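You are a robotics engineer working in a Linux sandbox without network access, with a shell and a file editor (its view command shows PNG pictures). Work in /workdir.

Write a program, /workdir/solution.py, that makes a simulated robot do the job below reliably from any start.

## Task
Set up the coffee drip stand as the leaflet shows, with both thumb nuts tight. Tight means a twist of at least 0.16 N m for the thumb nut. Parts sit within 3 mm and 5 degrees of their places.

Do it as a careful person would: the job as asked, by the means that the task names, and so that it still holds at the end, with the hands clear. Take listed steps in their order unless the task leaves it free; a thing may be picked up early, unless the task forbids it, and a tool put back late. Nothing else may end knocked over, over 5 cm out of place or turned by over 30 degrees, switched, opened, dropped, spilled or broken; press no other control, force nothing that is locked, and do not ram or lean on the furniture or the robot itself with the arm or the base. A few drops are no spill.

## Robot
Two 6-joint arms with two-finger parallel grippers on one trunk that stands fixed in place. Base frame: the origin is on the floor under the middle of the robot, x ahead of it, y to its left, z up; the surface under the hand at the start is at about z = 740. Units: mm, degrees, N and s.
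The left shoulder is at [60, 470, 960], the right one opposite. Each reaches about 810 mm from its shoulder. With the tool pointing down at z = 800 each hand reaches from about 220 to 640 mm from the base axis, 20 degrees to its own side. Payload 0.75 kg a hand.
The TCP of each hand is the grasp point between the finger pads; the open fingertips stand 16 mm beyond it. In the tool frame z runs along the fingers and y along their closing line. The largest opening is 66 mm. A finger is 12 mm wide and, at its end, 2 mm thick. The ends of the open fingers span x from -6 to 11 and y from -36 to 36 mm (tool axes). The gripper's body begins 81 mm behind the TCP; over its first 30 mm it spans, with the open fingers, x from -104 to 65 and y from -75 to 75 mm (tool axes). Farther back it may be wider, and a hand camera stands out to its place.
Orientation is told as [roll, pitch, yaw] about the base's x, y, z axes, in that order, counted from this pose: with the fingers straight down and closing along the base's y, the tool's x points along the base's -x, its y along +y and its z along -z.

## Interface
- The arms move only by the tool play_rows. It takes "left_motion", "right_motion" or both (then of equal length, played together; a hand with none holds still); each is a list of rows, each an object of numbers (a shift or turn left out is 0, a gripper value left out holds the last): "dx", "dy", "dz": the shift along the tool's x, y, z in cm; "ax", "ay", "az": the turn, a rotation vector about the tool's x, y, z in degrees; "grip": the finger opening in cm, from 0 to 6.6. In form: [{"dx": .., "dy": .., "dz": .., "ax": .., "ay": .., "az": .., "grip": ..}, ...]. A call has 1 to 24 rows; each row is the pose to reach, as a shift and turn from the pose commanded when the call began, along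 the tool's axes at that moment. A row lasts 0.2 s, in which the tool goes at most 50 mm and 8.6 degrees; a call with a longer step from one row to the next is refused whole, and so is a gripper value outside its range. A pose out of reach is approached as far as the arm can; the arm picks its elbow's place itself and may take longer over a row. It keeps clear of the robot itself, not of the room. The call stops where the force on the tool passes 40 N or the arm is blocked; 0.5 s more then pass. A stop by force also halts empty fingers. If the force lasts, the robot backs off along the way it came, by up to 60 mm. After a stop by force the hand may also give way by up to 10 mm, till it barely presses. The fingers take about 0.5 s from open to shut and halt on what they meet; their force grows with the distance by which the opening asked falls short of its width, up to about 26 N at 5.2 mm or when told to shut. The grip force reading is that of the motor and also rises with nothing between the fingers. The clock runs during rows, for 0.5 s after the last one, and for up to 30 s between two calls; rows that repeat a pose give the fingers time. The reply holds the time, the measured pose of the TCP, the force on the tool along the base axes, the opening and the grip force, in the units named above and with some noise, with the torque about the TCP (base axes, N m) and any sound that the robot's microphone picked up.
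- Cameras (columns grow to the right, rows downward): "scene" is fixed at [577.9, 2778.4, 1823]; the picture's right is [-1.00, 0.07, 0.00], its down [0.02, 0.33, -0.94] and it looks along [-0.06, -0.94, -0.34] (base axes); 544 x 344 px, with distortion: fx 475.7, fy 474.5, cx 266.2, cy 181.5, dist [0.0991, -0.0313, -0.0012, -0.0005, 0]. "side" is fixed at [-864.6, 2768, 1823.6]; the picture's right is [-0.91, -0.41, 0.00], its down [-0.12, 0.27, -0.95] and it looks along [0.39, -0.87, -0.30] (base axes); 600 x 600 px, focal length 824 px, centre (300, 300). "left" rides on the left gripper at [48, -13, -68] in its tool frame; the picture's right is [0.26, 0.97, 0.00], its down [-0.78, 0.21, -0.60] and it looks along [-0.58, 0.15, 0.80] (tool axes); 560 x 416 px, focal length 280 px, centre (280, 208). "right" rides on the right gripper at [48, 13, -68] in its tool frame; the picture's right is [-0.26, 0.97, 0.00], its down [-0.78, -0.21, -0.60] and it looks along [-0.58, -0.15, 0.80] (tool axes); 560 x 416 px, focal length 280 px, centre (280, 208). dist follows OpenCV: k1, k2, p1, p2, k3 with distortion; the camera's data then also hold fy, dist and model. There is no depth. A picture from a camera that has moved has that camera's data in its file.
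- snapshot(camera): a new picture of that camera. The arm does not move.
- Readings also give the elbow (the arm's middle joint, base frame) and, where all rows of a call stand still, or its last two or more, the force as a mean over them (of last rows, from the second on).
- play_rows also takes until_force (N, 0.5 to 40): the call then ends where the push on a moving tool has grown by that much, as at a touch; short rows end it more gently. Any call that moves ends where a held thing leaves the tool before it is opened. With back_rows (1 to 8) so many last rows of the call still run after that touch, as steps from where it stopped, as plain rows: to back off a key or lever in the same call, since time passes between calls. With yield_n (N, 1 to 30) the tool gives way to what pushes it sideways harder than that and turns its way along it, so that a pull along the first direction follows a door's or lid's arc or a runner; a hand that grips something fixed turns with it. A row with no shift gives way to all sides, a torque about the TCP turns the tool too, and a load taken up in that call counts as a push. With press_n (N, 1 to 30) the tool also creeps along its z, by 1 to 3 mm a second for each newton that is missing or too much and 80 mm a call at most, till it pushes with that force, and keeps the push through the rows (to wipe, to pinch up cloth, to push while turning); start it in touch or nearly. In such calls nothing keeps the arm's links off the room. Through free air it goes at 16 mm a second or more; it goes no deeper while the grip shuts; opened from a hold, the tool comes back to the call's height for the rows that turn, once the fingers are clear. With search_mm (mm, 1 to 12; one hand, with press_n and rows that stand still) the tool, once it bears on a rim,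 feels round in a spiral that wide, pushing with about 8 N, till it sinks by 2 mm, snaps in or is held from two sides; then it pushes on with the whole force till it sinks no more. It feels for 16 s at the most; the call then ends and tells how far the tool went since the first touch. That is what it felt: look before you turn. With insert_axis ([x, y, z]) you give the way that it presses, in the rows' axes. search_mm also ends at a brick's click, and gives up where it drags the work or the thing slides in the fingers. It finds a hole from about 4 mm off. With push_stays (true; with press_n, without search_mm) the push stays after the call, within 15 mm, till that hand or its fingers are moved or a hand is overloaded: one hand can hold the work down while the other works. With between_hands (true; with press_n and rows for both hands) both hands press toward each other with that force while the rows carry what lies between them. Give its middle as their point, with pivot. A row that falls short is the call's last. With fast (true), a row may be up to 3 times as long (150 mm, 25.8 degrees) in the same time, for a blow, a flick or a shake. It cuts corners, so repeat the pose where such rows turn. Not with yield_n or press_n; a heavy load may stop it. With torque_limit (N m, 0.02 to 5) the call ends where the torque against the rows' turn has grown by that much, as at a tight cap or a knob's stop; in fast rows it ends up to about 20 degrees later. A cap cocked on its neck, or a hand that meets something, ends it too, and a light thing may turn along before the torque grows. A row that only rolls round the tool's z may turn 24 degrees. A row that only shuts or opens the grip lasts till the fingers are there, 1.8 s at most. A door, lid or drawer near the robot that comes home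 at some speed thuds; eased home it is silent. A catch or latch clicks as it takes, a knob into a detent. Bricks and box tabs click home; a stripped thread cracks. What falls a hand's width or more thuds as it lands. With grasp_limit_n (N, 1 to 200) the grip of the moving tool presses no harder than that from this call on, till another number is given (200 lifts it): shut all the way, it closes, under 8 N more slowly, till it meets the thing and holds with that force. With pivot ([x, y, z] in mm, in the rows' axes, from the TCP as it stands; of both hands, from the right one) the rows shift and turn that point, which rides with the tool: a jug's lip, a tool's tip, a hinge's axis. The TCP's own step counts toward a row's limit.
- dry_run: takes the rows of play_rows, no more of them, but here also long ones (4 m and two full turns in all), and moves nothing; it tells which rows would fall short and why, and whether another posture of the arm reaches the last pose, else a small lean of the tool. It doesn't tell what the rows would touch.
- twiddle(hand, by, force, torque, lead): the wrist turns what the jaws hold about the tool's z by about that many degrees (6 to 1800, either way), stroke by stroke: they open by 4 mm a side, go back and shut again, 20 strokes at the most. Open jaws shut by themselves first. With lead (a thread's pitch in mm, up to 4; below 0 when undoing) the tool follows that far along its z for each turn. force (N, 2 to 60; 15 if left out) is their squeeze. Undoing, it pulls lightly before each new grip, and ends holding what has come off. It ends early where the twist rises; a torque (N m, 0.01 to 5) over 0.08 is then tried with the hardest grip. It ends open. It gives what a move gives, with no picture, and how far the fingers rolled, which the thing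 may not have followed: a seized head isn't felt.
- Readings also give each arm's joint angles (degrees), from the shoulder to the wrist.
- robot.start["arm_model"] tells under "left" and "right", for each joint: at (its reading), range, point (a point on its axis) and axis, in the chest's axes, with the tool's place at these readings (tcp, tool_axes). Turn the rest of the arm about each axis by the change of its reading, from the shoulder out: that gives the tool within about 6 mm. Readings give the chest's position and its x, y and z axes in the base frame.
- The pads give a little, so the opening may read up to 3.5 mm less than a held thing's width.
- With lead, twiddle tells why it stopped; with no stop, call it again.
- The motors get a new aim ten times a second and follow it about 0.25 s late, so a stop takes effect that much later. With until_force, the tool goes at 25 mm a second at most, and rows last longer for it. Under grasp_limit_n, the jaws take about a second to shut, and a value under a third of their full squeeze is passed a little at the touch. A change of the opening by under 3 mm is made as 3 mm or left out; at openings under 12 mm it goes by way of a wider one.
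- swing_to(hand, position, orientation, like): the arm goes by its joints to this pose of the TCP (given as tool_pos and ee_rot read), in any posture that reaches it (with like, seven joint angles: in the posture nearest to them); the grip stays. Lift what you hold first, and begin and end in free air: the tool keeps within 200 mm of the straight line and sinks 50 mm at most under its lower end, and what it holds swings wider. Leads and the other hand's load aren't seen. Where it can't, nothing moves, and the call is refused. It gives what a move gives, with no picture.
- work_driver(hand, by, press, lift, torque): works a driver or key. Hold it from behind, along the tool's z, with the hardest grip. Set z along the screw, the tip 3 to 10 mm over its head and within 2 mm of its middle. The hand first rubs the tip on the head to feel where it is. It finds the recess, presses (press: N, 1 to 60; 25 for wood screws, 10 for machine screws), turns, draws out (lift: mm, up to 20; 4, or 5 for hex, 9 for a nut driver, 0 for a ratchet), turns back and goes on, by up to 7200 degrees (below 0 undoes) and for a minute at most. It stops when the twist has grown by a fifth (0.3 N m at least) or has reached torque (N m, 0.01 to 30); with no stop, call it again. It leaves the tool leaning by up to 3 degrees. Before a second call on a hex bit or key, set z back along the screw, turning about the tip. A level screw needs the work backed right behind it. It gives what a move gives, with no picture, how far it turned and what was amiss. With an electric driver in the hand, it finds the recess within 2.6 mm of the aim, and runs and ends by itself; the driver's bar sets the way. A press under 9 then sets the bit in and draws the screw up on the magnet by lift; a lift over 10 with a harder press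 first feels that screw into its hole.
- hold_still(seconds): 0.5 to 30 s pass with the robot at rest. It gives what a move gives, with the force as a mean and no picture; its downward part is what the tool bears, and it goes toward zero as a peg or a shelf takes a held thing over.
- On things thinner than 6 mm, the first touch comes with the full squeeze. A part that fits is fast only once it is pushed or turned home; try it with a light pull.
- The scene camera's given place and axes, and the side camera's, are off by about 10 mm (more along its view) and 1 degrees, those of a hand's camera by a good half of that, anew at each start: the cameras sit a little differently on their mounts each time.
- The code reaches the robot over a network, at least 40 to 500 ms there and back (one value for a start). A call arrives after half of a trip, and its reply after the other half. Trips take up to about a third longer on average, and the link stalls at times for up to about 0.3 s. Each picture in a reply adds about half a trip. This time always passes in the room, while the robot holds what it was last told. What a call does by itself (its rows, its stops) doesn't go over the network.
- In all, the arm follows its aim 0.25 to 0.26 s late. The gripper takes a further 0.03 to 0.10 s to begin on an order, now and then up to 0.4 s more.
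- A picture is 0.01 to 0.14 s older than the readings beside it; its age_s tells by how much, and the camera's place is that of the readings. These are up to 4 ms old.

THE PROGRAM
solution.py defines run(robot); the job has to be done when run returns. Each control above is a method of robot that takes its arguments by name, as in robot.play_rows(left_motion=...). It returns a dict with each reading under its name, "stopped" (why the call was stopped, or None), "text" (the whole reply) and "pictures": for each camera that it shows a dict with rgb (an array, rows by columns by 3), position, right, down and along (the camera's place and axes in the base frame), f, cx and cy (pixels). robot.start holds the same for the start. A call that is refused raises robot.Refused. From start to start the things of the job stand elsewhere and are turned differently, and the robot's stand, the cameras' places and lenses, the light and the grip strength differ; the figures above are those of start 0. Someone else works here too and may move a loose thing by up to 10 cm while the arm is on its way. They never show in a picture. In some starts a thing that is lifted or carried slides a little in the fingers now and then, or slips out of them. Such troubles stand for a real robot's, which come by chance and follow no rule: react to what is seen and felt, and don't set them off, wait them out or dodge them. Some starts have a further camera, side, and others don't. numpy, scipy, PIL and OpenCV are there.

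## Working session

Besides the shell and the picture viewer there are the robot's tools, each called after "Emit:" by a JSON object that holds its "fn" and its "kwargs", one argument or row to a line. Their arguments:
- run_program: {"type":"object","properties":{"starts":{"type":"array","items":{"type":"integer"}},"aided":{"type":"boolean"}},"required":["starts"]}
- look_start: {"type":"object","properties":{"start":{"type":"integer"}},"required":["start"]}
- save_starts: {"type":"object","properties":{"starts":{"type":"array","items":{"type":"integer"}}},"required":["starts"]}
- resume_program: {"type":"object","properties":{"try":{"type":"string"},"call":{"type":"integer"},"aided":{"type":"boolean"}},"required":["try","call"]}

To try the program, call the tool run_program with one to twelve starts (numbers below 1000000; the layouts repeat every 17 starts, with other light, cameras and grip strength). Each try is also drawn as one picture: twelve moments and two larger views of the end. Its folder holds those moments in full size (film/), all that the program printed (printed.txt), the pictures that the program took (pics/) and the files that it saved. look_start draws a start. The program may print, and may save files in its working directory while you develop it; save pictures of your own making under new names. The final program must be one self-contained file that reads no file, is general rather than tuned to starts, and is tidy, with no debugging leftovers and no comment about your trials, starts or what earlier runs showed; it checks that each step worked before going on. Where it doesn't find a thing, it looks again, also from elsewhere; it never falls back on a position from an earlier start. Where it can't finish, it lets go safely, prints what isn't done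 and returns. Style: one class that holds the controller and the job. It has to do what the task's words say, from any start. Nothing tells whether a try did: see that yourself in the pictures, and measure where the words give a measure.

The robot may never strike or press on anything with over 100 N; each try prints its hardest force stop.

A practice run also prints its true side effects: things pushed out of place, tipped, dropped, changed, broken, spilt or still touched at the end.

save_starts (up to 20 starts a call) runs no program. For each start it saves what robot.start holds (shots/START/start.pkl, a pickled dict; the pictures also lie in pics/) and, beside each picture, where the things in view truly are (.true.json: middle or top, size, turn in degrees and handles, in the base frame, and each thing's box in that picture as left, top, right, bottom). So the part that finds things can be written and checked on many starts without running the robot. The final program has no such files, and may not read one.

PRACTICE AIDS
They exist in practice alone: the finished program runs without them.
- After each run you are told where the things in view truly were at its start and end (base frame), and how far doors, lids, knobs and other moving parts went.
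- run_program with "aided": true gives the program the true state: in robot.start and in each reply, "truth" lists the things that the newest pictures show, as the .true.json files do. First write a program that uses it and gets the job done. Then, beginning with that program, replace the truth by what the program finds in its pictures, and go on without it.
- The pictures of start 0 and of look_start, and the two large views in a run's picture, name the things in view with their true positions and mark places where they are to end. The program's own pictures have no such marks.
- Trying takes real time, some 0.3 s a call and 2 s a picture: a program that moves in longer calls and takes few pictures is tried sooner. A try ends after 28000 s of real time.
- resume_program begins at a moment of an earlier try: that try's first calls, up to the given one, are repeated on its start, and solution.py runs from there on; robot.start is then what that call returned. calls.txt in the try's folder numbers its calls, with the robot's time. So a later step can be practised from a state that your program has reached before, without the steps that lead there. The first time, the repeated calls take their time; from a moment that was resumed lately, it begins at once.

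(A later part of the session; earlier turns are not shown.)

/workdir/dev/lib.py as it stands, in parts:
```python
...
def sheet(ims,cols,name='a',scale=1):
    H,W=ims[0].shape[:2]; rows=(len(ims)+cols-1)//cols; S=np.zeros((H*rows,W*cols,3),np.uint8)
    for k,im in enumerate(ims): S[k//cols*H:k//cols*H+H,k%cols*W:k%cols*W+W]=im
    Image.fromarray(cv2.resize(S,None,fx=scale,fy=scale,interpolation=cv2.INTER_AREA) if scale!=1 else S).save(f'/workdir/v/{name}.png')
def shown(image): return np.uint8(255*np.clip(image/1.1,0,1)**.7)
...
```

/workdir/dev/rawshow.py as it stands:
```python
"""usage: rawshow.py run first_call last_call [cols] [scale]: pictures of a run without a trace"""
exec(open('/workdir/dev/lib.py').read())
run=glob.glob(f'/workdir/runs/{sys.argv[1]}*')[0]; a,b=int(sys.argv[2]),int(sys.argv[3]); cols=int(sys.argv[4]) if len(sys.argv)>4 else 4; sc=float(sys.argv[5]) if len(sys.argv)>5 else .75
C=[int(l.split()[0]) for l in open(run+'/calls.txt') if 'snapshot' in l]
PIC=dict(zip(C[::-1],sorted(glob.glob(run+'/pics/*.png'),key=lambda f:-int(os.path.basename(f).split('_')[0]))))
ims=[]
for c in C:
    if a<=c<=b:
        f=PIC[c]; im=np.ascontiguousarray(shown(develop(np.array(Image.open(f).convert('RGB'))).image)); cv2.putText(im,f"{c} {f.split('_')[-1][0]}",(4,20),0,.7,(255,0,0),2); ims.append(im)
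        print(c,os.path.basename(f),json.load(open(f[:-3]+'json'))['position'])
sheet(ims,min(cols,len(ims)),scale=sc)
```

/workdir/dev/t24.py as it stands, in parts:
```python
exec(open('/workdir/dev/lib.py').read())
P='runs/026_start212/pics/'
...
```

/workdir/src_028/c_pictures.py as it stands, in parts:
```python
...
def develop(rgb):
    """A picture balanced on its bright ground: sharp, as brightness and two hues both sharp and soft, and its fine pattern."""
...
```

```bash
cd /workdir && cat src/k_seats.py; sed -n 1,200p src/e_consts.py
```

```text
    # ------------------------------------------------------------ seats, and choosing grips for them

    def seats_for(self, kind):
        support, places, height, depth, room, drop = STEPS[kind]
        groups = [self.parts(support)] if kind == 'bridge' else [[thing] for thing in self.parts(support)]
        return [Record(kind=kind, supports=group, place=np.array([0, along, height]), attitude=np.eye(3), depth=depth, room=room,
                       drop=drop, final=True, part=None) for group in groups for along in places]

    def free_spots(self, thing, count):
        """Where a part can be put down, the spots that both arms reach best first. The bridge serves as a shelf for long parts."""
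        if thing.kind == 'bridge':
            return [make_spot(self.base, RAILS)]
        shelf = [make_spot(bridge, [0, y, 12]) for bridge in self.parts('bridge') for y in (0, -45, 45) if thing.shape.radius > 90]
        x, y, yaw = self.dice.uniform([*BOARD[0], -np.pi], [*BOARD[1], np.pi], (2500, 3)).T
        W = pose(np.c_[x, y, 0 * x], turn(Z, yaw))
        rim = carry(W, thing.shape.points[::1 + len(thing.shape.points) // 80])
        inside = (beyond_board(rim).max(1) < -4) & ~behind_stand(W)
        W, rim, yaw = self.board @ W[inside], carry(self.board, rim[inside]), yaw[inside]
        rim[..., Z] = np.maximum(rim[..., Z], BOARD_Z + 8)
        gap = gaps(self.obstacles(thing), rim, 25).min(1)
        reach = np.max([norm(W[:, :3, 3] - shoulder(side)) for side in (1, -1)], 0) + self.dice.uniform(0, 80, len(W)) - 2 * gap
        return shelf + [make_spot(self.base, carry(inv(self.base.pose), W[k, :3, 3]), yaw[k]) for k in reach.argsort() if gap[k] > 7][:count]

    def seat_pose(self, seat):
        """Where a part is to sit, by what is known of its supports."""
        entry = [carry(support.pose, seat.place + seat.depth * UP) for support in seat.supports]
        R = levelled(seat.supports[0].pose)[:3, :3] @ seat.attitude
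        if len(entry) == 2:
            x, y, _ = entry[1] - entry[0]
            R = turn(Z, np.arctan2(-x, y))
        return pose(np.mean(entry, 0) - seat.depth * UP, R)

    def off_seat(self, thing, seat):
        return self.where(thing)[:3, 3] - self.seat_pose(seat)[:3, 3]

    def drops(self, seat):
        """The heights over a seat at which its part may be let go, with their costs."""
        return [(drop, drop / 4) for drop in np.arange(0, seat.drop + 1, 5)]

    def put_costs(self, thing, seat, take):
        """The cost of leaving a part in its best turn, for the grips that are promising by the costs of taking it."""
        grips, wanted = GRIPS[thing.kind], promising(thing.kind, take)
        costs = [self.grip_costs(thing, shifted(self.seat_pose(seat), drop * UP), 3.5, wanted) + cost for drop, cost in self.drops(seat)]
        return np.min(costs, (0, 3))[:, np.arange(len(grips.cost)) % grips.square, None]

    def take_costs(self, thing, W, put=None):
        """The cost of taking a part at W, for all grips or for those that are promising by the costs of leaving it."""
        cost = GRIPS[thing.kind].cost[:, None]
        wanted = np.ones((2, len(cost))) if put is None else promising(thing.kind, put + cost)
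        return self.grip_costs(thing, W, 7, wanted) + cost

    def best_grip(self, thing, costs, seat):
        grips, (a, g, s) = GRIPS[thing.kind], np.unravel_index(costs.argmin(), costs.shape)
        grip, held = grips.spins[s] @ grips.pose[[g, g % grips.square]]
        return Record(cost=costs.min(), thing=thing, arm=self.arms[a], grip=grip, held=held, width=grips.width[g], seat=seat)

    def loose_parts(self):
        return [thing for thing in self.things if thing.kind in STEPS and not thing.placed]

    def plans_aside(self, thing):
        """Moves that take a part to a free spot, the easiest first."""
        take = self.take_costs(thing, thing.pose)
        plans = [self.best_grip(thing, take + self.put_costs(thing, spot, take), spot) for spot in self.free_spots(thing, 75)[::3]]
        return sorted(plans, key=lambda plan: plan.cost)

    def cost_with(self, thing, seat, other, T):
        """The cost of taking a part straight to its seat if another part stood at T."""
        stays, other.pose = other.pose, T
        take = self.take_costs(thing, thing.pose)
        cost, other.pose = (take + self.put_costs(thing, seat, take)).min(), stays
        return cost

    def plans_for_room(self, thing, seat, worth):
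        """Moves that clear a neighbour out of a part's way, if the part's own move then costs less than worth."""
        for other in self.loose_parts():
            movable = other is not thing and other.kind not in HOLDERS and other.shape.radius < 90
            if movable and self.cost_with(thing, seat, other, shifted(other.pose, -1000 * UP)) < worth:
                for plan in self.plans_aside(other)[:8]:
                    plan.cost += 4 + self.cost_with(thing, seat, other, self.seat_pose(plan.seat))
                    yield plan

    def plans_to_tip(self, thing, take):
        """Moves that turn a fallen part toward upright as far as a hand can, and let it drop the rest of the way."""
        for spot in self.free_spots(thing, 80):
            tilt = self.dice.uniform(10 * DEG, min(tilt_of(thing.pose) - 40 * DEG, 95 * DEG))
            lean_on(spot, thing.shape, turn(X, tilt))
            yield self.best_grip(thing, take + self.put_costs(thing, spot, take) + 12 + tilt / (5 * DEG), spot)

    def plan(self, kind, seats):
        """The next move for a kind of part, toward the hardest of its seats that a move is found for."""
        things = [thing for thing in self.parts(kind) if not thing.placed]
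        if not things:
            raise RuntimeError('no %s was found' % kind)
        takes = [self.take_costs(thing, thing.pose) for thing in things]
        puts = [self.put_costs(things[0], seat, np.zeros_like(takes[0])) for seat in seats]
        costs = np.minimum([[(take + put).min() for put in puts] for take in takes], 20) + [1e-3 * min(put.min(), 20) for put in puts]
        plans = []
        for i, j in sorted(zip(*linear_sum_assignment(costs)), key=lambda pair: -costs[pair]):
            plans.append(self.plan_toward(things[i], seats[j], takes[i], puts[j]))
            if np.isfinite(plans[-1].cost):
                break
        return cheapest(*plans)

    def plan_toward(self, thing, seat, take, put):
        """The best move for a part: into its seat, to a spot from which it can get there, or of a neighbour out of its way."""
        plan = self.best_grip(thing, take + put, seat)
        for k, spot in enumerate(self.free_spots(thing, 150) if plan.cost > 6 else []):
            staged = self.best_grip(thing, take + self.put_costs(thing, spot, take) + 4, spot)
            if staged.cost + put.min() < plan.cost:
                staged.cost += (self.take_costs(thing, self.seat_pose(spot), put) + put).min()
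                plan = cheapest(plan, staged)
            if k > 20 and plan.cost < 6 + k / 5:
                break
        if plan.cost > 25 and tilt_of(thing.pose) > 60 * DEG:
            plan = cheapest(plan, *self.plans_to_tip(thing, take))
        if plan.cost > 12:
            plan = cheapest(plan, *self.plans_for_room(thing, seat, min(plan.cost - 5, 30)))
        return plan

    # ------------------------------------------------------------ one hand watching the other

    def doubt(self, thing, seat, cov):
        """How far a part may be off its seat, at both its ends, for all that is known."""
        W, own, total = self.seat_pose(seat), self.sensitivity(thing), 0
        for end, support in zip((-1, 1), (seat.supports[0], seat.supports[-1])):
            offset = end * W[:3, Y] * thing.shape.high[Y] * (thing.shape.high[Y] > 50)
            A = lever(offset) @ own - lever(W[:3, 3] + seat.depth * UP + offset - support.pose[:3, 3]) @ self.sensitivity(support)
            total += np.diag(A @ cov @ A.T) @ [1, 1, .15, 200, 200, 0] / 4
        return np.sqrt(total)

    def foreseen_doubt(self, arm, q, thing, seat):
        """The doubt that would be left after a picture from these joint readings."""
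        other, camera, bodies, cov = self.other(arm), self.tool(arm, q) @ arm.mount, self.bodies(), self.cov.copy()
        view = Record(lens=arm.lens, free=finger_free(arm.lens, arm.mount, OPEN))
        cover_balls(view, camera, *arm_balls(other.side, self.tool(other), other.width)[:2])
        cov[arm.states[18:], arm.states[18:]] += ARM_ERRORS[18:] ** 2
        for k, shown in enumerate(self.things):
            wanted = shown.kind in ('base', 'bridge') or any(shown is part for part in (thing, *seat.supports))
            edges = visible_edges(view, camera, bodies, k) if wanted else Record(points=[])
            if len(edges.points) and edges.weights.sum() > 15:
                information = weigh(edge_slopes(arm.lens, camera, bodies[k][1], edges), .5 * edges.weights, 0)[0]
                A = self.sensitivity(shown) - self.tool_sensitivity(arm, q, bodies[k][1][:3, 3])
                cov = self.gain(cov, A, np.linalg.solve(np.eye(6) + information @ MODEL_ERROR, information))[1]
        return self.doubt(thing, seat, cov)

    def vantage(self, arm, thing, seat, seated):
        """A pose from which a free hand best sees a part and its seat, and the doubt that it would leave."""
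        other, W = self.other(arm), self.seat_pose(seat)
        heading, lean, distance, along = self.dice.uniform([-150 * DEG, -20 * DEG, 130, -1], [150 * DEG, 65 * DEG, 300, 1], (1500, 4)).T
        T = viewing_pose(arm.mount, W[:3, 3] + (seat.depth + 10) * UP + np.outer(along, W[:3, Y]) * thing.shape.high[Y], distance, heading, lean)
        cost = strain(self.joints_for(arm, T))
        T, cost = T[cost < 2], cost[cost < 2]
        cost += self.pose_cost(arm, T, OPEN, self.obstacles(), extra=20)
        centres, radii, _ = arm_balls(arm.side, T, OPEN)
        for at in (self.tool(other), seated, backed(seated, 70)):
            cost += crowding((ball_gaps(centres, arm_balls(other.side, at, other.width, other.load)) - radii).min(1) / 45)
        T, cost = T[cost < 2][:40], cost[cost < 2][:40]
        doubts = np.array([self.foreseen_doubt(arm, q, thing, seat) for q in self.joints_for(arm, T)])
        return min(zip(T, doubts, doubts * (1 + .08 * cost)), key=lambda choice: choice[2], default=(None, np.inf))[:2]

    def watch(self, arm, thing, seat, seated, enough):
        """Looks at a part and its seat with a free hand until little doubt is left or no more can be learnt."""
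        for _ in range(2):
            doubt = self.doubt(thing, seat, self.cov)
            T, left = self.vantage(arm, thing, seat, seated) if doubt > enough else (None, np.inf)
            if left > .8 * doubt:
                break
            self.travel(arm, T, OPEN)
            self.look(arm, thing)

# ---------------------------------------------------------------- paths and poses

# What an arm's readings may be wrong by: joint offsets, sag per N m, the hand's seat, and all the rest.
ARM_ERRORS = np.r_[np.array([1.5, 1.2, 1.2, 2.5, 2.5, 2.5, 0, .1, .2, .5, .5, 0]) * DEG, spread(.7, .3), spread(.8, .15)]
# Each joint's droop per N m, the play that friction gives it, and the scatter of where it comes to rest.
DROOP, PLAY, SCATTER = np.array([[0, .17, .12, .4, .3, 0], [.11, 1, .45, .13, .17, .14], [.08, .12, .14, .18, .17, .18]]) * DEG
MODEL_ERROR = np.diag(spread(.15, .15) ** 2)
GOOD_FIT, CLEAR_FIT = .4, .62
# How readily a held part slides and turns along the tool's axes, and which of these motions the pads bar.
IN_HAND, PINCHED = spread([1, .2, 1], [1, 2, .5]), np.array([False, True] * 3)
COUNTS = dict(bridge=1, pan=1, grid=1, lid=2, beaker=2, post=2, brush=1, disc=2, cup=2, nut=2)
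# Where the left hand looks, told from the stand's base, and its heading in degrees; the right hand mirrors it.
SIGHTS = [(-170, 300, 10), (-40, 420, -20), (110, 340, 15), (100, 170, -15), (-30, 180, 10)]
WORKTOP, ON_BRIDGE = np.array([[-240, -520], [290, 520]]), np.array([[-70, -190], [70, 190]])


def eased(rows):
    """Shares of a way, a row each, that start and end gently."""
    s = np.linspace(0, 1, int(rows) + 2)[1:, None]
    return s * s * (3 - 2 * s)


def joint_path(side, stops):
    fine = np.concatenate([np.linspace(a, b, 20, endpoint=False) for a, b in zip(stops, stops[1:])] + [stops[-1:]])
    rows = np.maximum(norm(np.diff(forward(side, fine)[:, :3, 3], axis=0)) / 28, norm(np.diff(fine, axis=0)) / (7 * DEG))
    rows = np.r_[0, np.cumsum(rows + 1e-9)]
    return np.stack([np.interp(eased(rows[-1])[:, 0] * rows[-1], rows, joint) for joint in fine.T], 1)


def hand_pose(point, heading=0., lean=0.):
    """The tool pointing down, leant so that the fingers point along heading, with the camera on the near side."""
    return pose(point, turn(Z, heading) @ turn(Y, -lean) @ DOWN)


def viewing_pose(mount, point, distance, heading, lean):
    """A tool pose from which the point shows above the fingertips in the picture."""
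    return hand_pose(point, heading, lean) @ pose(-carry(mount, np.multiply.outer(distance, unit(np.array([0, -.42, 1])))))


def strain(q, margin=.7 * DEG):
    """How awkward a posture is: 0 when easy, infinite within a margin of the joints' limits."""
    stooped, folded = 4 * (q[..., 1] - 63 * DEG), 2 * (q[..., 2] - 125 * DEG)
    straight = np.maximum(45 * DEG - q[..., 2], 4 * (34 * DEG - q[..., 2]))
    flat, rolled, twisted = 35 * DEG - q[..., 4], np.abs(q[..., 3]) - 60 * DEG, (np.abs(q[..., 5]) - 100 * DEG) / 3
    cost = sum((np.maximum(excess, 0) / (15 * DEG)) ** 2 for excess in (stooped, straight, folded, flat, rolled, twisted))
    return np.where(((q > JOINT_LOW + margin) & (q < JOINT_HIGH - margin)).all(-1), cost, np.inf)


# ---------------------------------------------------------------- room for the arms

# The board with its two rails, the counter and the walls, all told from the stand's base.
RAILS = [-142, 0, 8]
FIXTURES = make_shape(block(160, 430, -108, 0, at=(-30, 0)) + [b for y in (-90, 90) for b in block(35, 3.5, 0, RAILS[Z], at=(RAILS[X], y))]
                      + block(300, 900, -108, -8, at=(85, 0)) + block(600, 50, -108, 700, at=(-200, -650))
                      + block(50, 900, -108, 700, at=(435, 0)))
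# The robot's own platform and the feet of its arms.
BODY = make_shape(block(183, 640, 780, 843) + [b for side in (1, -1) for b in block(75, 75, 843, 990, at=shoulder(side))])
# The leaflet leans back somewhere in this space behind the base.
LEAFLET, LEAFLET_PLACE = make_shape(block(60, 300, -60, 320, at=(60, -10))), pose([150, 0, 0], turn(Y, 15 * DEG))


def gripper_balls():
    """The gripper as balls: centre, radius, the room that it should have, and the finger that it is on."""
    balls = []
    for back, across in ((1.2, 4), (5, 3), (10, 3), (17, 3), (26, 3), (38, 3), (53, 2), (72, 2)):
        x0, x1, y0, y1 = finger_section(back)
        r = (y1 - y0) / 2
        balls += [(x, s * (y0 + r), TIP - back, r, 1.5 + back / 6, s)
                  for x in np.linspace(min(x0, -5) + r, max(x1, 8.5) - r, across) for s in (-1, 1)]
    balls += [(48, y, -86, 22, 14, 0) for y in (-13, 13)]
    balls += [(x, y, -104, 24, 14, 0) for x in (-18, 10) for y in (-52, -18, 18, 52)]
    balls += [(x, y, z, 34, 16, 0) for x, z in ((-76, -120), (-48, -132)) for y in (-14, 14)]
    return np.array(balls + [(0, 0, z, 40, 18, 0) for z in (-150, -195)])


GRIPPER = gripper_balls()


def hand_balls(T, width):
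    centres = GRIPPER[:, :3] + np.multiply.outer(np.multiply.outer(width, GRIPPER[:, 5] / 2), [0, 1, 0])
    return carry(T, centres), GRIPPER[:, 3], GRIPPER[:, 4]


def arm_balls(side, T, width, load=None):
    """Centres, radii and wanted room of balls that cover hand, forearm and load at these tool poses."""
    points = chain(side, backward(side, T))[2]
    forearm = points[..., 3:4, :] + np.linspace(.2, 1, 5)[:, None] * (points[..., 2:3, :] - points[..., 3:4, :])
    parts = [hand_balls(T, width), (forearm, np.full(5, 38), np.full(5, 20))]
    if load:
        rim = load.shape.points[::1 + len(load.shape.points) // 60]
        parts.append((carry(T @ load.pose, rim), np.ones(len(rim)), np.full(len(rim), 4)))
    centres, radii, wanted = zip(*parts)
    return np.concatenate(centres, -2), np.concatenate(radii), np.concatenate(wanted)


def gaps(bodies, centres, reach):
    """Distance of points from the nearest body, reckoned only as far as reach."""
    points, gap = centres.reshape(-1, 3), np.broadcast_to(reach, centres.shape[:-1]).astype(float).ravel()
    for shape, T in bodies:
        near = np.arange(len(points))
        for axis, low, high in zip(T[:3, :3].T, shape.low, shape.high):
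            along = points.take(near, 0) @ axis - T[:3, 3] @ axis
            near = near[np.maximum(low - along, along - high) < gap[near]]
        if len(near):
            gap[near] = np.minimum(gap[near], distance(shape, carry(inv(T), points[near])))
    return gap.reshape(centres.shape[:-1])


def ball_gaps(centres, others):
    """Distance of points from the nearest of some balls."""
    squares = (centres ** 2).sum(-1)[..., None] + (others[0] ** 2).sum(-1)[..., None, :] - 2 * centres @ np.swapaxes(others[0], -1, -2)
    return (np.sqrt(np.abs(squares)) - others[1]).min(-1)


def crowding(share):
    """The cost of having only this share of the room that is wanted."""
    return np.where(share > -.2, 6 * np.maximum(1 - share, 0) ** 2, np.inf)


# ---------------------------------------------------------------- grips and seats

def make_grips(turns, depths, *spots, skews=(0,)):
    """All grips on a kind of part. A spot is a point, a heading, the part's width there and a cost.

    The fingers may also close askew on a part that is hard to reach; it then turns into the square grip."""
    leans = np.arange(-165, 166, 7.5) if turns > 2 else np.arange(-37.5, 98, 7.5)
    grips = [Record(pose=hand_pose(point, (heading + skew) * DEG, lean * DEG) @ pose([-.5, 0, depth - TIP]), width=width,
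                    cost=cost + min((lean / 40) ** 2, abs(lean) / 20) + 4 * (lean < -25) + (max(depths) - depth) / 3 + abs(skew) / 4)
             for skew in skews for point, heading, width, cost in spots for depth in depths for lean in leans]
    table = Record(**{name: np.array([getattr(grip, name) for grip in grips]) for name in ('pose', 'width', 'cost')})
    table.spins, table.square = spin(np.arange(turns) * 2 * np.pi / turns), len(grips) // len(skews)
    return table


GRIPS = dict(
    pan=make_grips(2, (4, 6), *[((43.6, y, 14.5), heading, 2.2, (y / 35) ** 2) for y in (-40, -20, 0, 20, 40) for heading in (90, -90)],
                   *[((0, 96.9, 14.5), heading, 2.2, 2) for heading in (0, 180)], skews=(0, -15, 15)),
    grid=make_grips(2, (6, 10), *[((-x, 0, 28 + x / 6), 0, 4.4, x / 8) for x in (0, 7, 13)], ((0, 0, 28), 90, 30.4, 4), skews=(0, -15, 15)),
    beaker=make_grips(24, (14, 4), ((0, 0, 58), 0, 56, 0), ((0, 0, 45), 0, 54, 1)),
    post=make_grips(4, (16, 3.5), *[((0, 0, z), 0, 15.4, cost) for z, cost in ((112, .3), (90, 0), (65, .3), (45, 1))]),
    bridge=make_grips(2, (7, 11), *[((0, y, 7), 90, 58.2, (y / 30) ** 2) for y in (*range(-80, 81, 20), -100, 100)],
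                      *[((24.2, y, 7), 90, 9.6, 9) for y in (-CUP_Y, CUP_Y)]),
    nut=make_grips(24, (4, 6.5), ((0, 0, 11), 0, 27.6, 0), ((0, 0, 6.5), 0, 27.6, 5)),
    cup=make_grips(24, (14, 4), ((0, 0, 44), 0, 55.8, 0), ((0, 0, 34), 0, 55.8, 1)),
    disc=make_grips(24, (4, 7), ((0, 0, 32), 0, 13.7, 0), ((0, 0, 1.1), 0, 48, 12)),
    lid=make_grips(24, (3.5, 6), ((0, 0, 20.5), 0, 18, 0), ((0, 0, 6.7), 0, 58.2, 12)),
    brush=make_grips(24, (5, 10), ((0, 0, 70), 0, 17.7, 0), ((0, 0, 55), 0, 17.7, .5)))

# The leaflet's steps. For each kind: what it sits on, where along and how high on that, how deep it sinks in,
# the room that it has there on each side, and from how high it may be let down.
STEPS = dict(pan=('base', [0], 18, 5, 1.2, 0), grid=('pan', [0], 4, 13.6, 1.5, 0),
             beaker=('grid', [-CUP_Y, CUP_Y], 14.2, 2.8, 3, 0), post=('base', [-POST_Y, POST_Y], 18, 23, .8, 0),
             bridge=('post', [0], 130, 24, .8, 0), nut=('post', [0], 148.5, 5.5, .8, 0),
             cup=('bridge', [-CUP_Y, CUP_Y], -4, 16, 1.6, 0), disc=('cup', [0], 18.7, 39, 2, 20),
             lid=('cup', [0], 52, 6, 2, 0), brush=('bridge', [0], -18.3, 30, 1, 10))
# The thread: its pitch, how far a nut runs down it, and the twist at which the turning stops (N m).
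PITCH, RUN, TWIST = 1., 6.5, .22


def promising(kind, costs):
    """For each arm, the square grips that cost not much more than the best grip, in some turn and skew."""
    return costs.reshape(2, -1, GRIPS[kind].square, costs.shape[-1]).min((1, 3)) < costs.min() + 14


def cheapest(*plans):
    return min(plans, key=lambda plan: plan.cost)


def rise_of(kind):
    """How far a part has to be lifted to come out of any seat or holder."""
    return max(15, STEPS[kind][3] + 10)


def make_spot(support, place, yaw=0):
    """A seat on which a part is only put down for a while."""
    return Record(supports=[support], place=np.array(place), attitude=turn(Z, yaw), depth=0, room=10, drop=0, final=False)


def lean_on(spot, shape, R):
    """Makes a spot one on which the part just touches down, leaning by R."""
    spot.attitude = spot.attitude @ R
    points = shape.points @ spot.attitude.T
    spot.place = spot.place - [*points[:, :2].mean(0), points[:, Z].min()]


def behind_stand(T):
    """Whether a pose, told from the base, is out of reach once the stand is up."""
    return (T[..., X, 3] > 50) & (np.abs(T[..., Y, 3]) < 175)


def opened(width, room):
    return np.clip(width + 2 * room, 13, OPEN)


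def backed(T, way):
    """The tool drawn back along its fingers."""
    return T @ pose(np.multiply.outer(way, -UP))
```

```bash
cd /workdir && python3 dev/rawshow.py 028_start232 149 208 4 0.62
```

```text
149 176_right.png [629.2, -550.8, 841.0]
154 182_right.png [440.0, -111.6, 885.4]
157 185_left.png [346.8, 11.5, 920.0]
161 190_left.png [554.7, 151.8, 890.1]
177 207_right.png [427.9, -113.7, 906.2]
179 209_left.png [555.4, 152.1, 890.8]
184 215_left.png [366.1, 88.1, 858.0]
187 218_left.png [382.6, 100.4, 837.0]
192 224_left.png [394.5, 109.8, 833.2]
196 228_left.png [431.5, -51.5, 876.5]
200 232_right.png [567.8, -211.8, 912.3]
206 239_left.png [402.7, -37.2, 896.3]
208 241_right.png [567.7, -211.8, 912.9]
```

View /workdir/v/a.png

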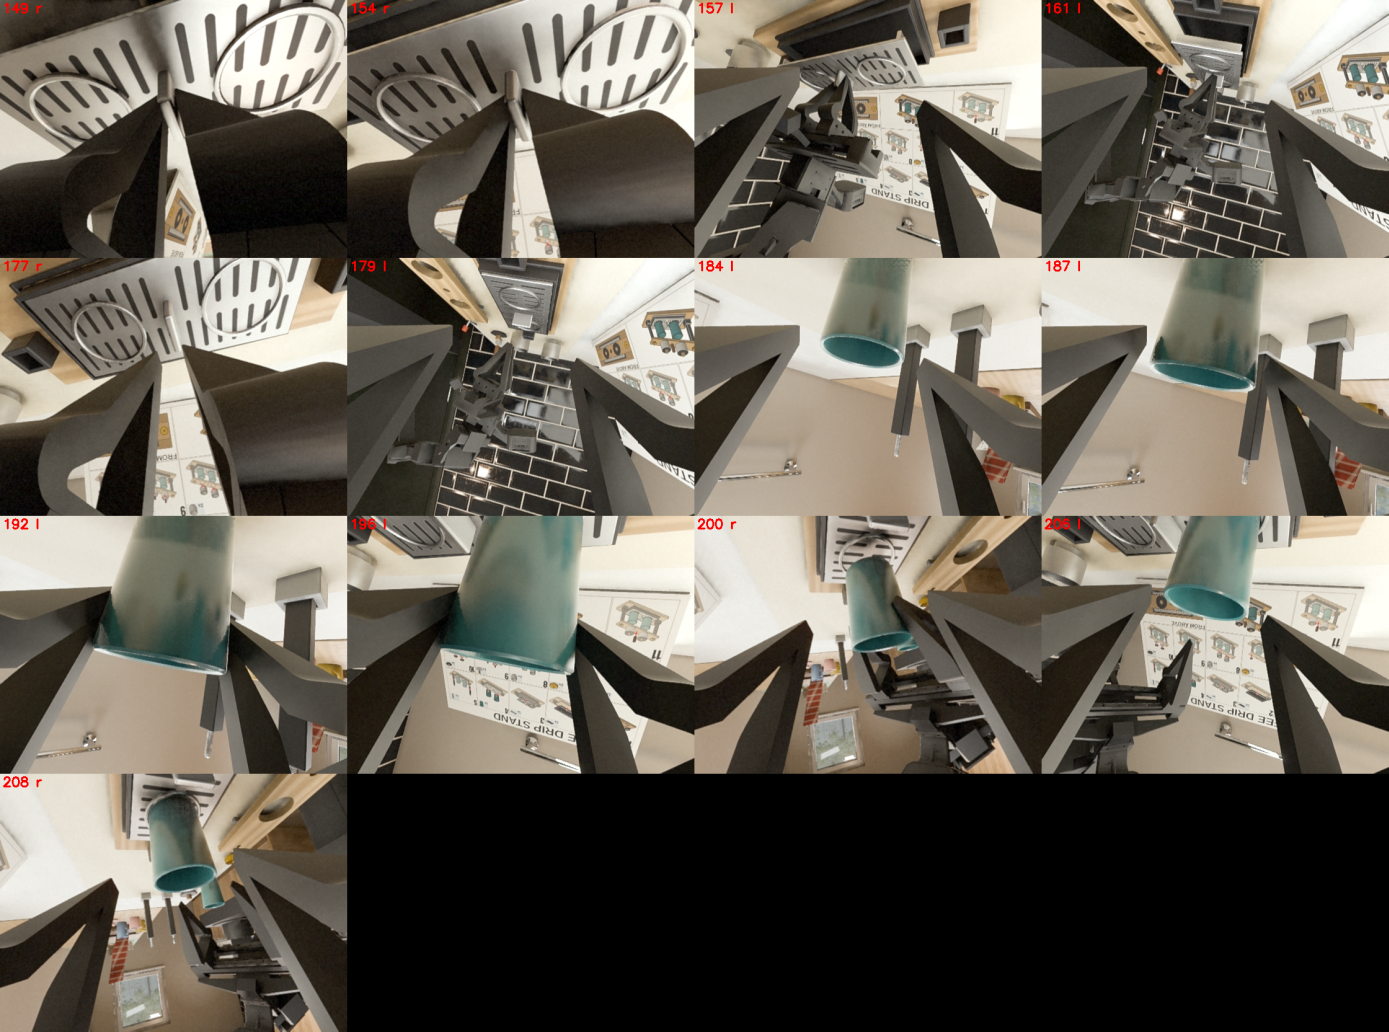

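```bash
cd /workdir && sed -n 158,180p runs/028_start232/calls.txt | cut -c1-200; python3 dev/rawshow.py 028_start232 253 345 4 0.62; sed -n 60,164p src/b_shapes.py | grep -n -A8 -E "pan=|grid="
```

```text
158 302.8 s play_rows
159 304.0 s play_rows
160 305.1 s hold_still
161 305.2 s snapshot
162 307.2 s play_rows
163 308.5 s play_rows
164 309.8 s play_rows
165 311.0 s play_rows
166 312.8 s play_rows
167 314.2 s play_rows
168 319.6 s play_rows
169 321.1 s play_rows
170 322.3 s play_rows
171 323.5 s play_rows
172 324.7 s play_rows
173 325.9 s play_rows
174 327.0 s play_rows
175 329.0 s play_rows
176 330.1 s hold_still
177 330.2 s snapshot
178 331.5 s hold_still
179 331.6 s snapshot
180 336.9 s play_rows
253 289_right.png [492.4, -297.5, 897.1]
255 291_left.png [345.5, -72.4, 936.8]
259 296_left.png [469.9, 248.1, 1001.0]
262 299_left.png [461.5, 250.6, 930.9]
267 304_left.png [457.6, 249.3, 945.9]
271 308_left.png [358.1, 66.2, 926.2]
279 317_left.png [417.0, 379.0, 913.0]
282 320_left.png [416.0, 356.9, 879.5]
290 328_left.png [414.0, 342.7, 894.3]
294 333_left.png [494.5, 72.1, 912.7]
297 336_right.png [280.3, -35.5, 935.9]
309 348_left.png [495.5, 108.7, 930.4]
311 350_right.png [280.8, -34.7, 937.6]
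316 356_right.png [352.8, -29.0, 993.3]
319 359_right.png [354.7, -18.5, 919.4]
327 367_right.png [355.4, -17.2, 923.4]
332 373_right.png [452.3, -245.9, 950.3]
336 377_left.png [383.8, -64.9, 923.6]
344 385_right.png [437.7, -247.8, 1009.8]
6:    pan=make_shape(block(42.3, 95.5, 0, 4) + walls(44.9, 98.1, 2.6, 0, 17.6, SLATE)),
7:    grid=make_shape(block(40.7, 93.8, 12.8, 14.2, STEEL) + block(15.3, 2.4, 14.2, 35.6, GREY)
8-                    + [b for k in range(1, 8) for x in (-19, 19) for y in (-12 * k, 12 * k)
9-                       for b in block(14.6, 1.8, 14.2, 14.25, SLOT, (x, y))]
10-                    + [b for x in (-35.2, 35.2) for y in (-87.5, 87.5) for b in block(1.5, 1.5, 0, 12.8, STEEL, (x, y))],
11-                    [(0, y, [(28.8, 14.2), (28.8, 17, SHINY), (26.2, 17, SHINY), (26.2, 14.2, SHINY)]) for y in (-CUP_Y, CUP_Y)]),
12-    beaker=turned((0, 0), (23.1, 0, TEAL), (28.8, 75, TEAL), (26, 75, TEAL), (20, 4, DEEP), (0, 4, DEEP)),
13-    post=make_shape(block(7.6, 7.6, 0, 130), [(0, 0, [(2.9, 130), (2.9, 153.7, STEEL), (0, 153.7, STEEL)])]),
14-    holder=make_shape(walls(13.4, 13.4, 4.6, 0, 19.6, GREY)),
15-    bridge=make_shape(block(29, 148.2, .2, 11.8, WOOD), holes=BRIDGE_HOLES,
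```

View /workdir/v/a.png

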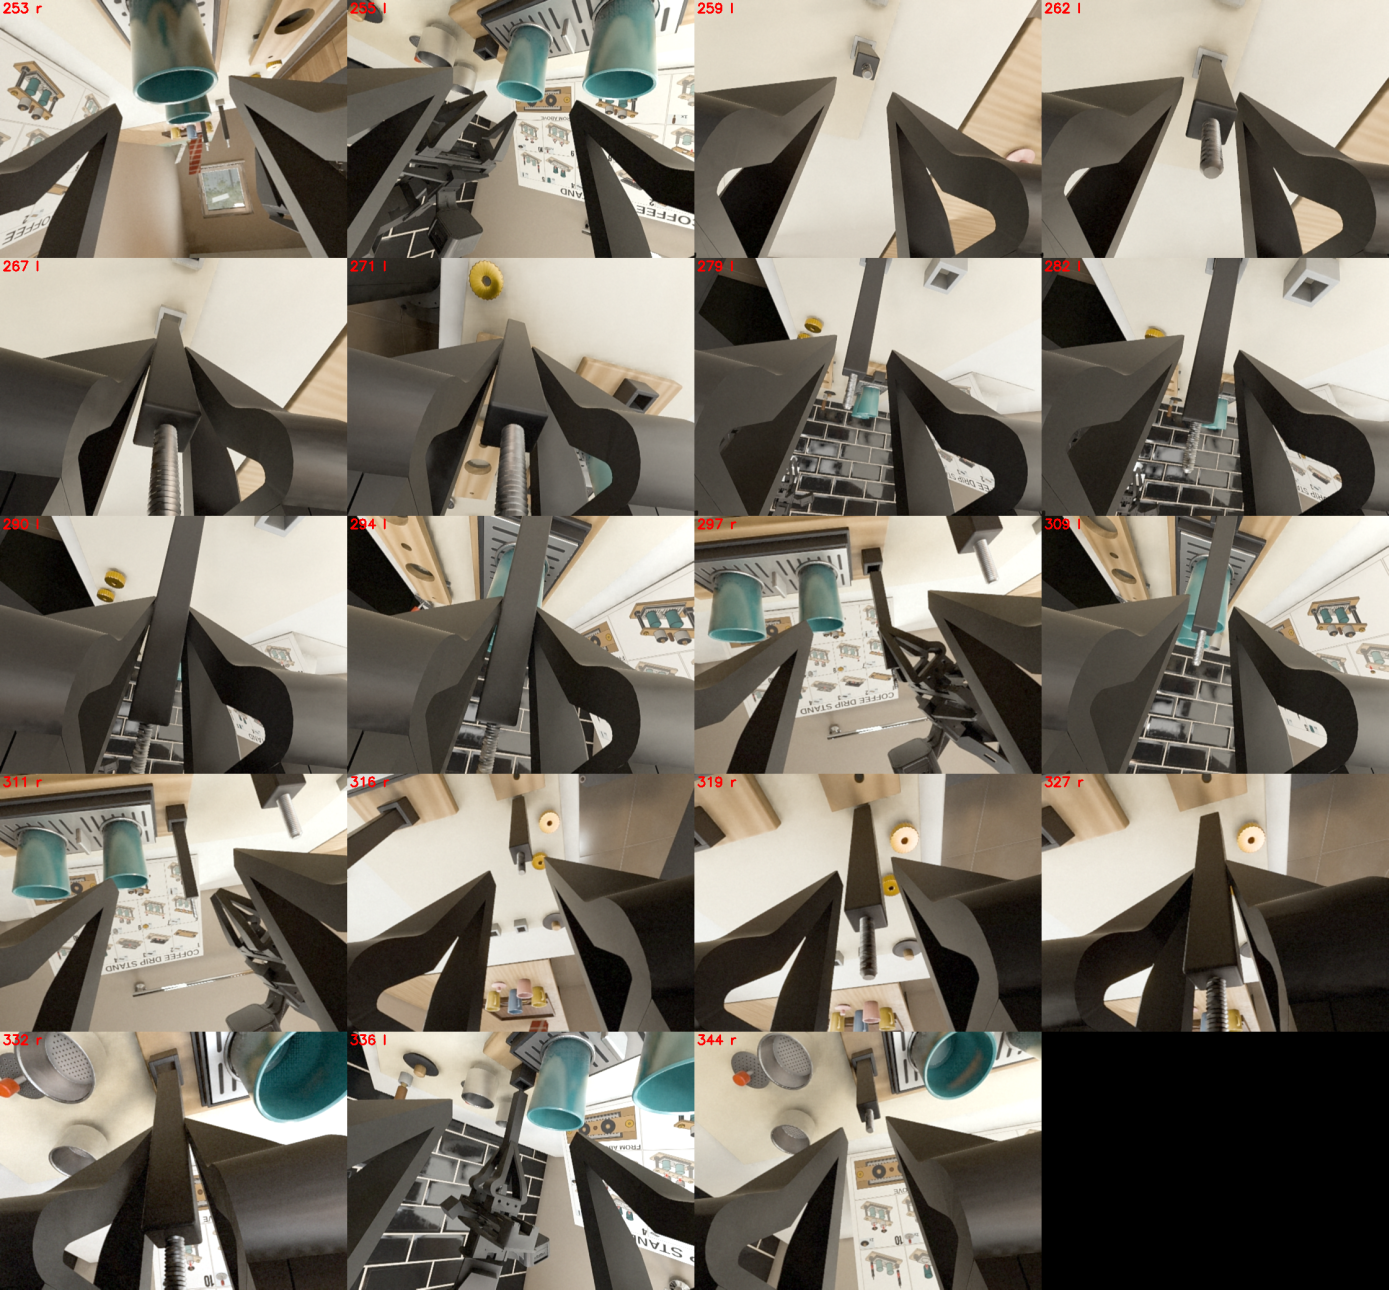

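```bash
cd /workdir && cat > /tmp/z.py <<'EOF'
exec(open('/workdir/dev/lib.py').read())
P='runs/028_start232/pics/'
def crop(n,x0,y0,w=220,h=160):
    im=shown(develop(np.array(Image.open(P+n+'.png').convert('RGB'))).image)[y0:y0+h,x0:x0+w]
    im=cv2.resize(np.ascontiguousarray(im),None,fx=3,fy=3,interpolation=cv2.INTER_CUBIC); cv2.putText(im,n,(4,20),0,.7,(255,0,0),2); return im
sheet([crop('209_left',170,0),crop('333_left',150,0),crop('336_right',100,20),crop('350_right',100,0),crop('348_left',170,0),crop('207_right',320,0)],2,scale=1)
EOF
python3 /tmp/z.py
```

```text
(no output)
```

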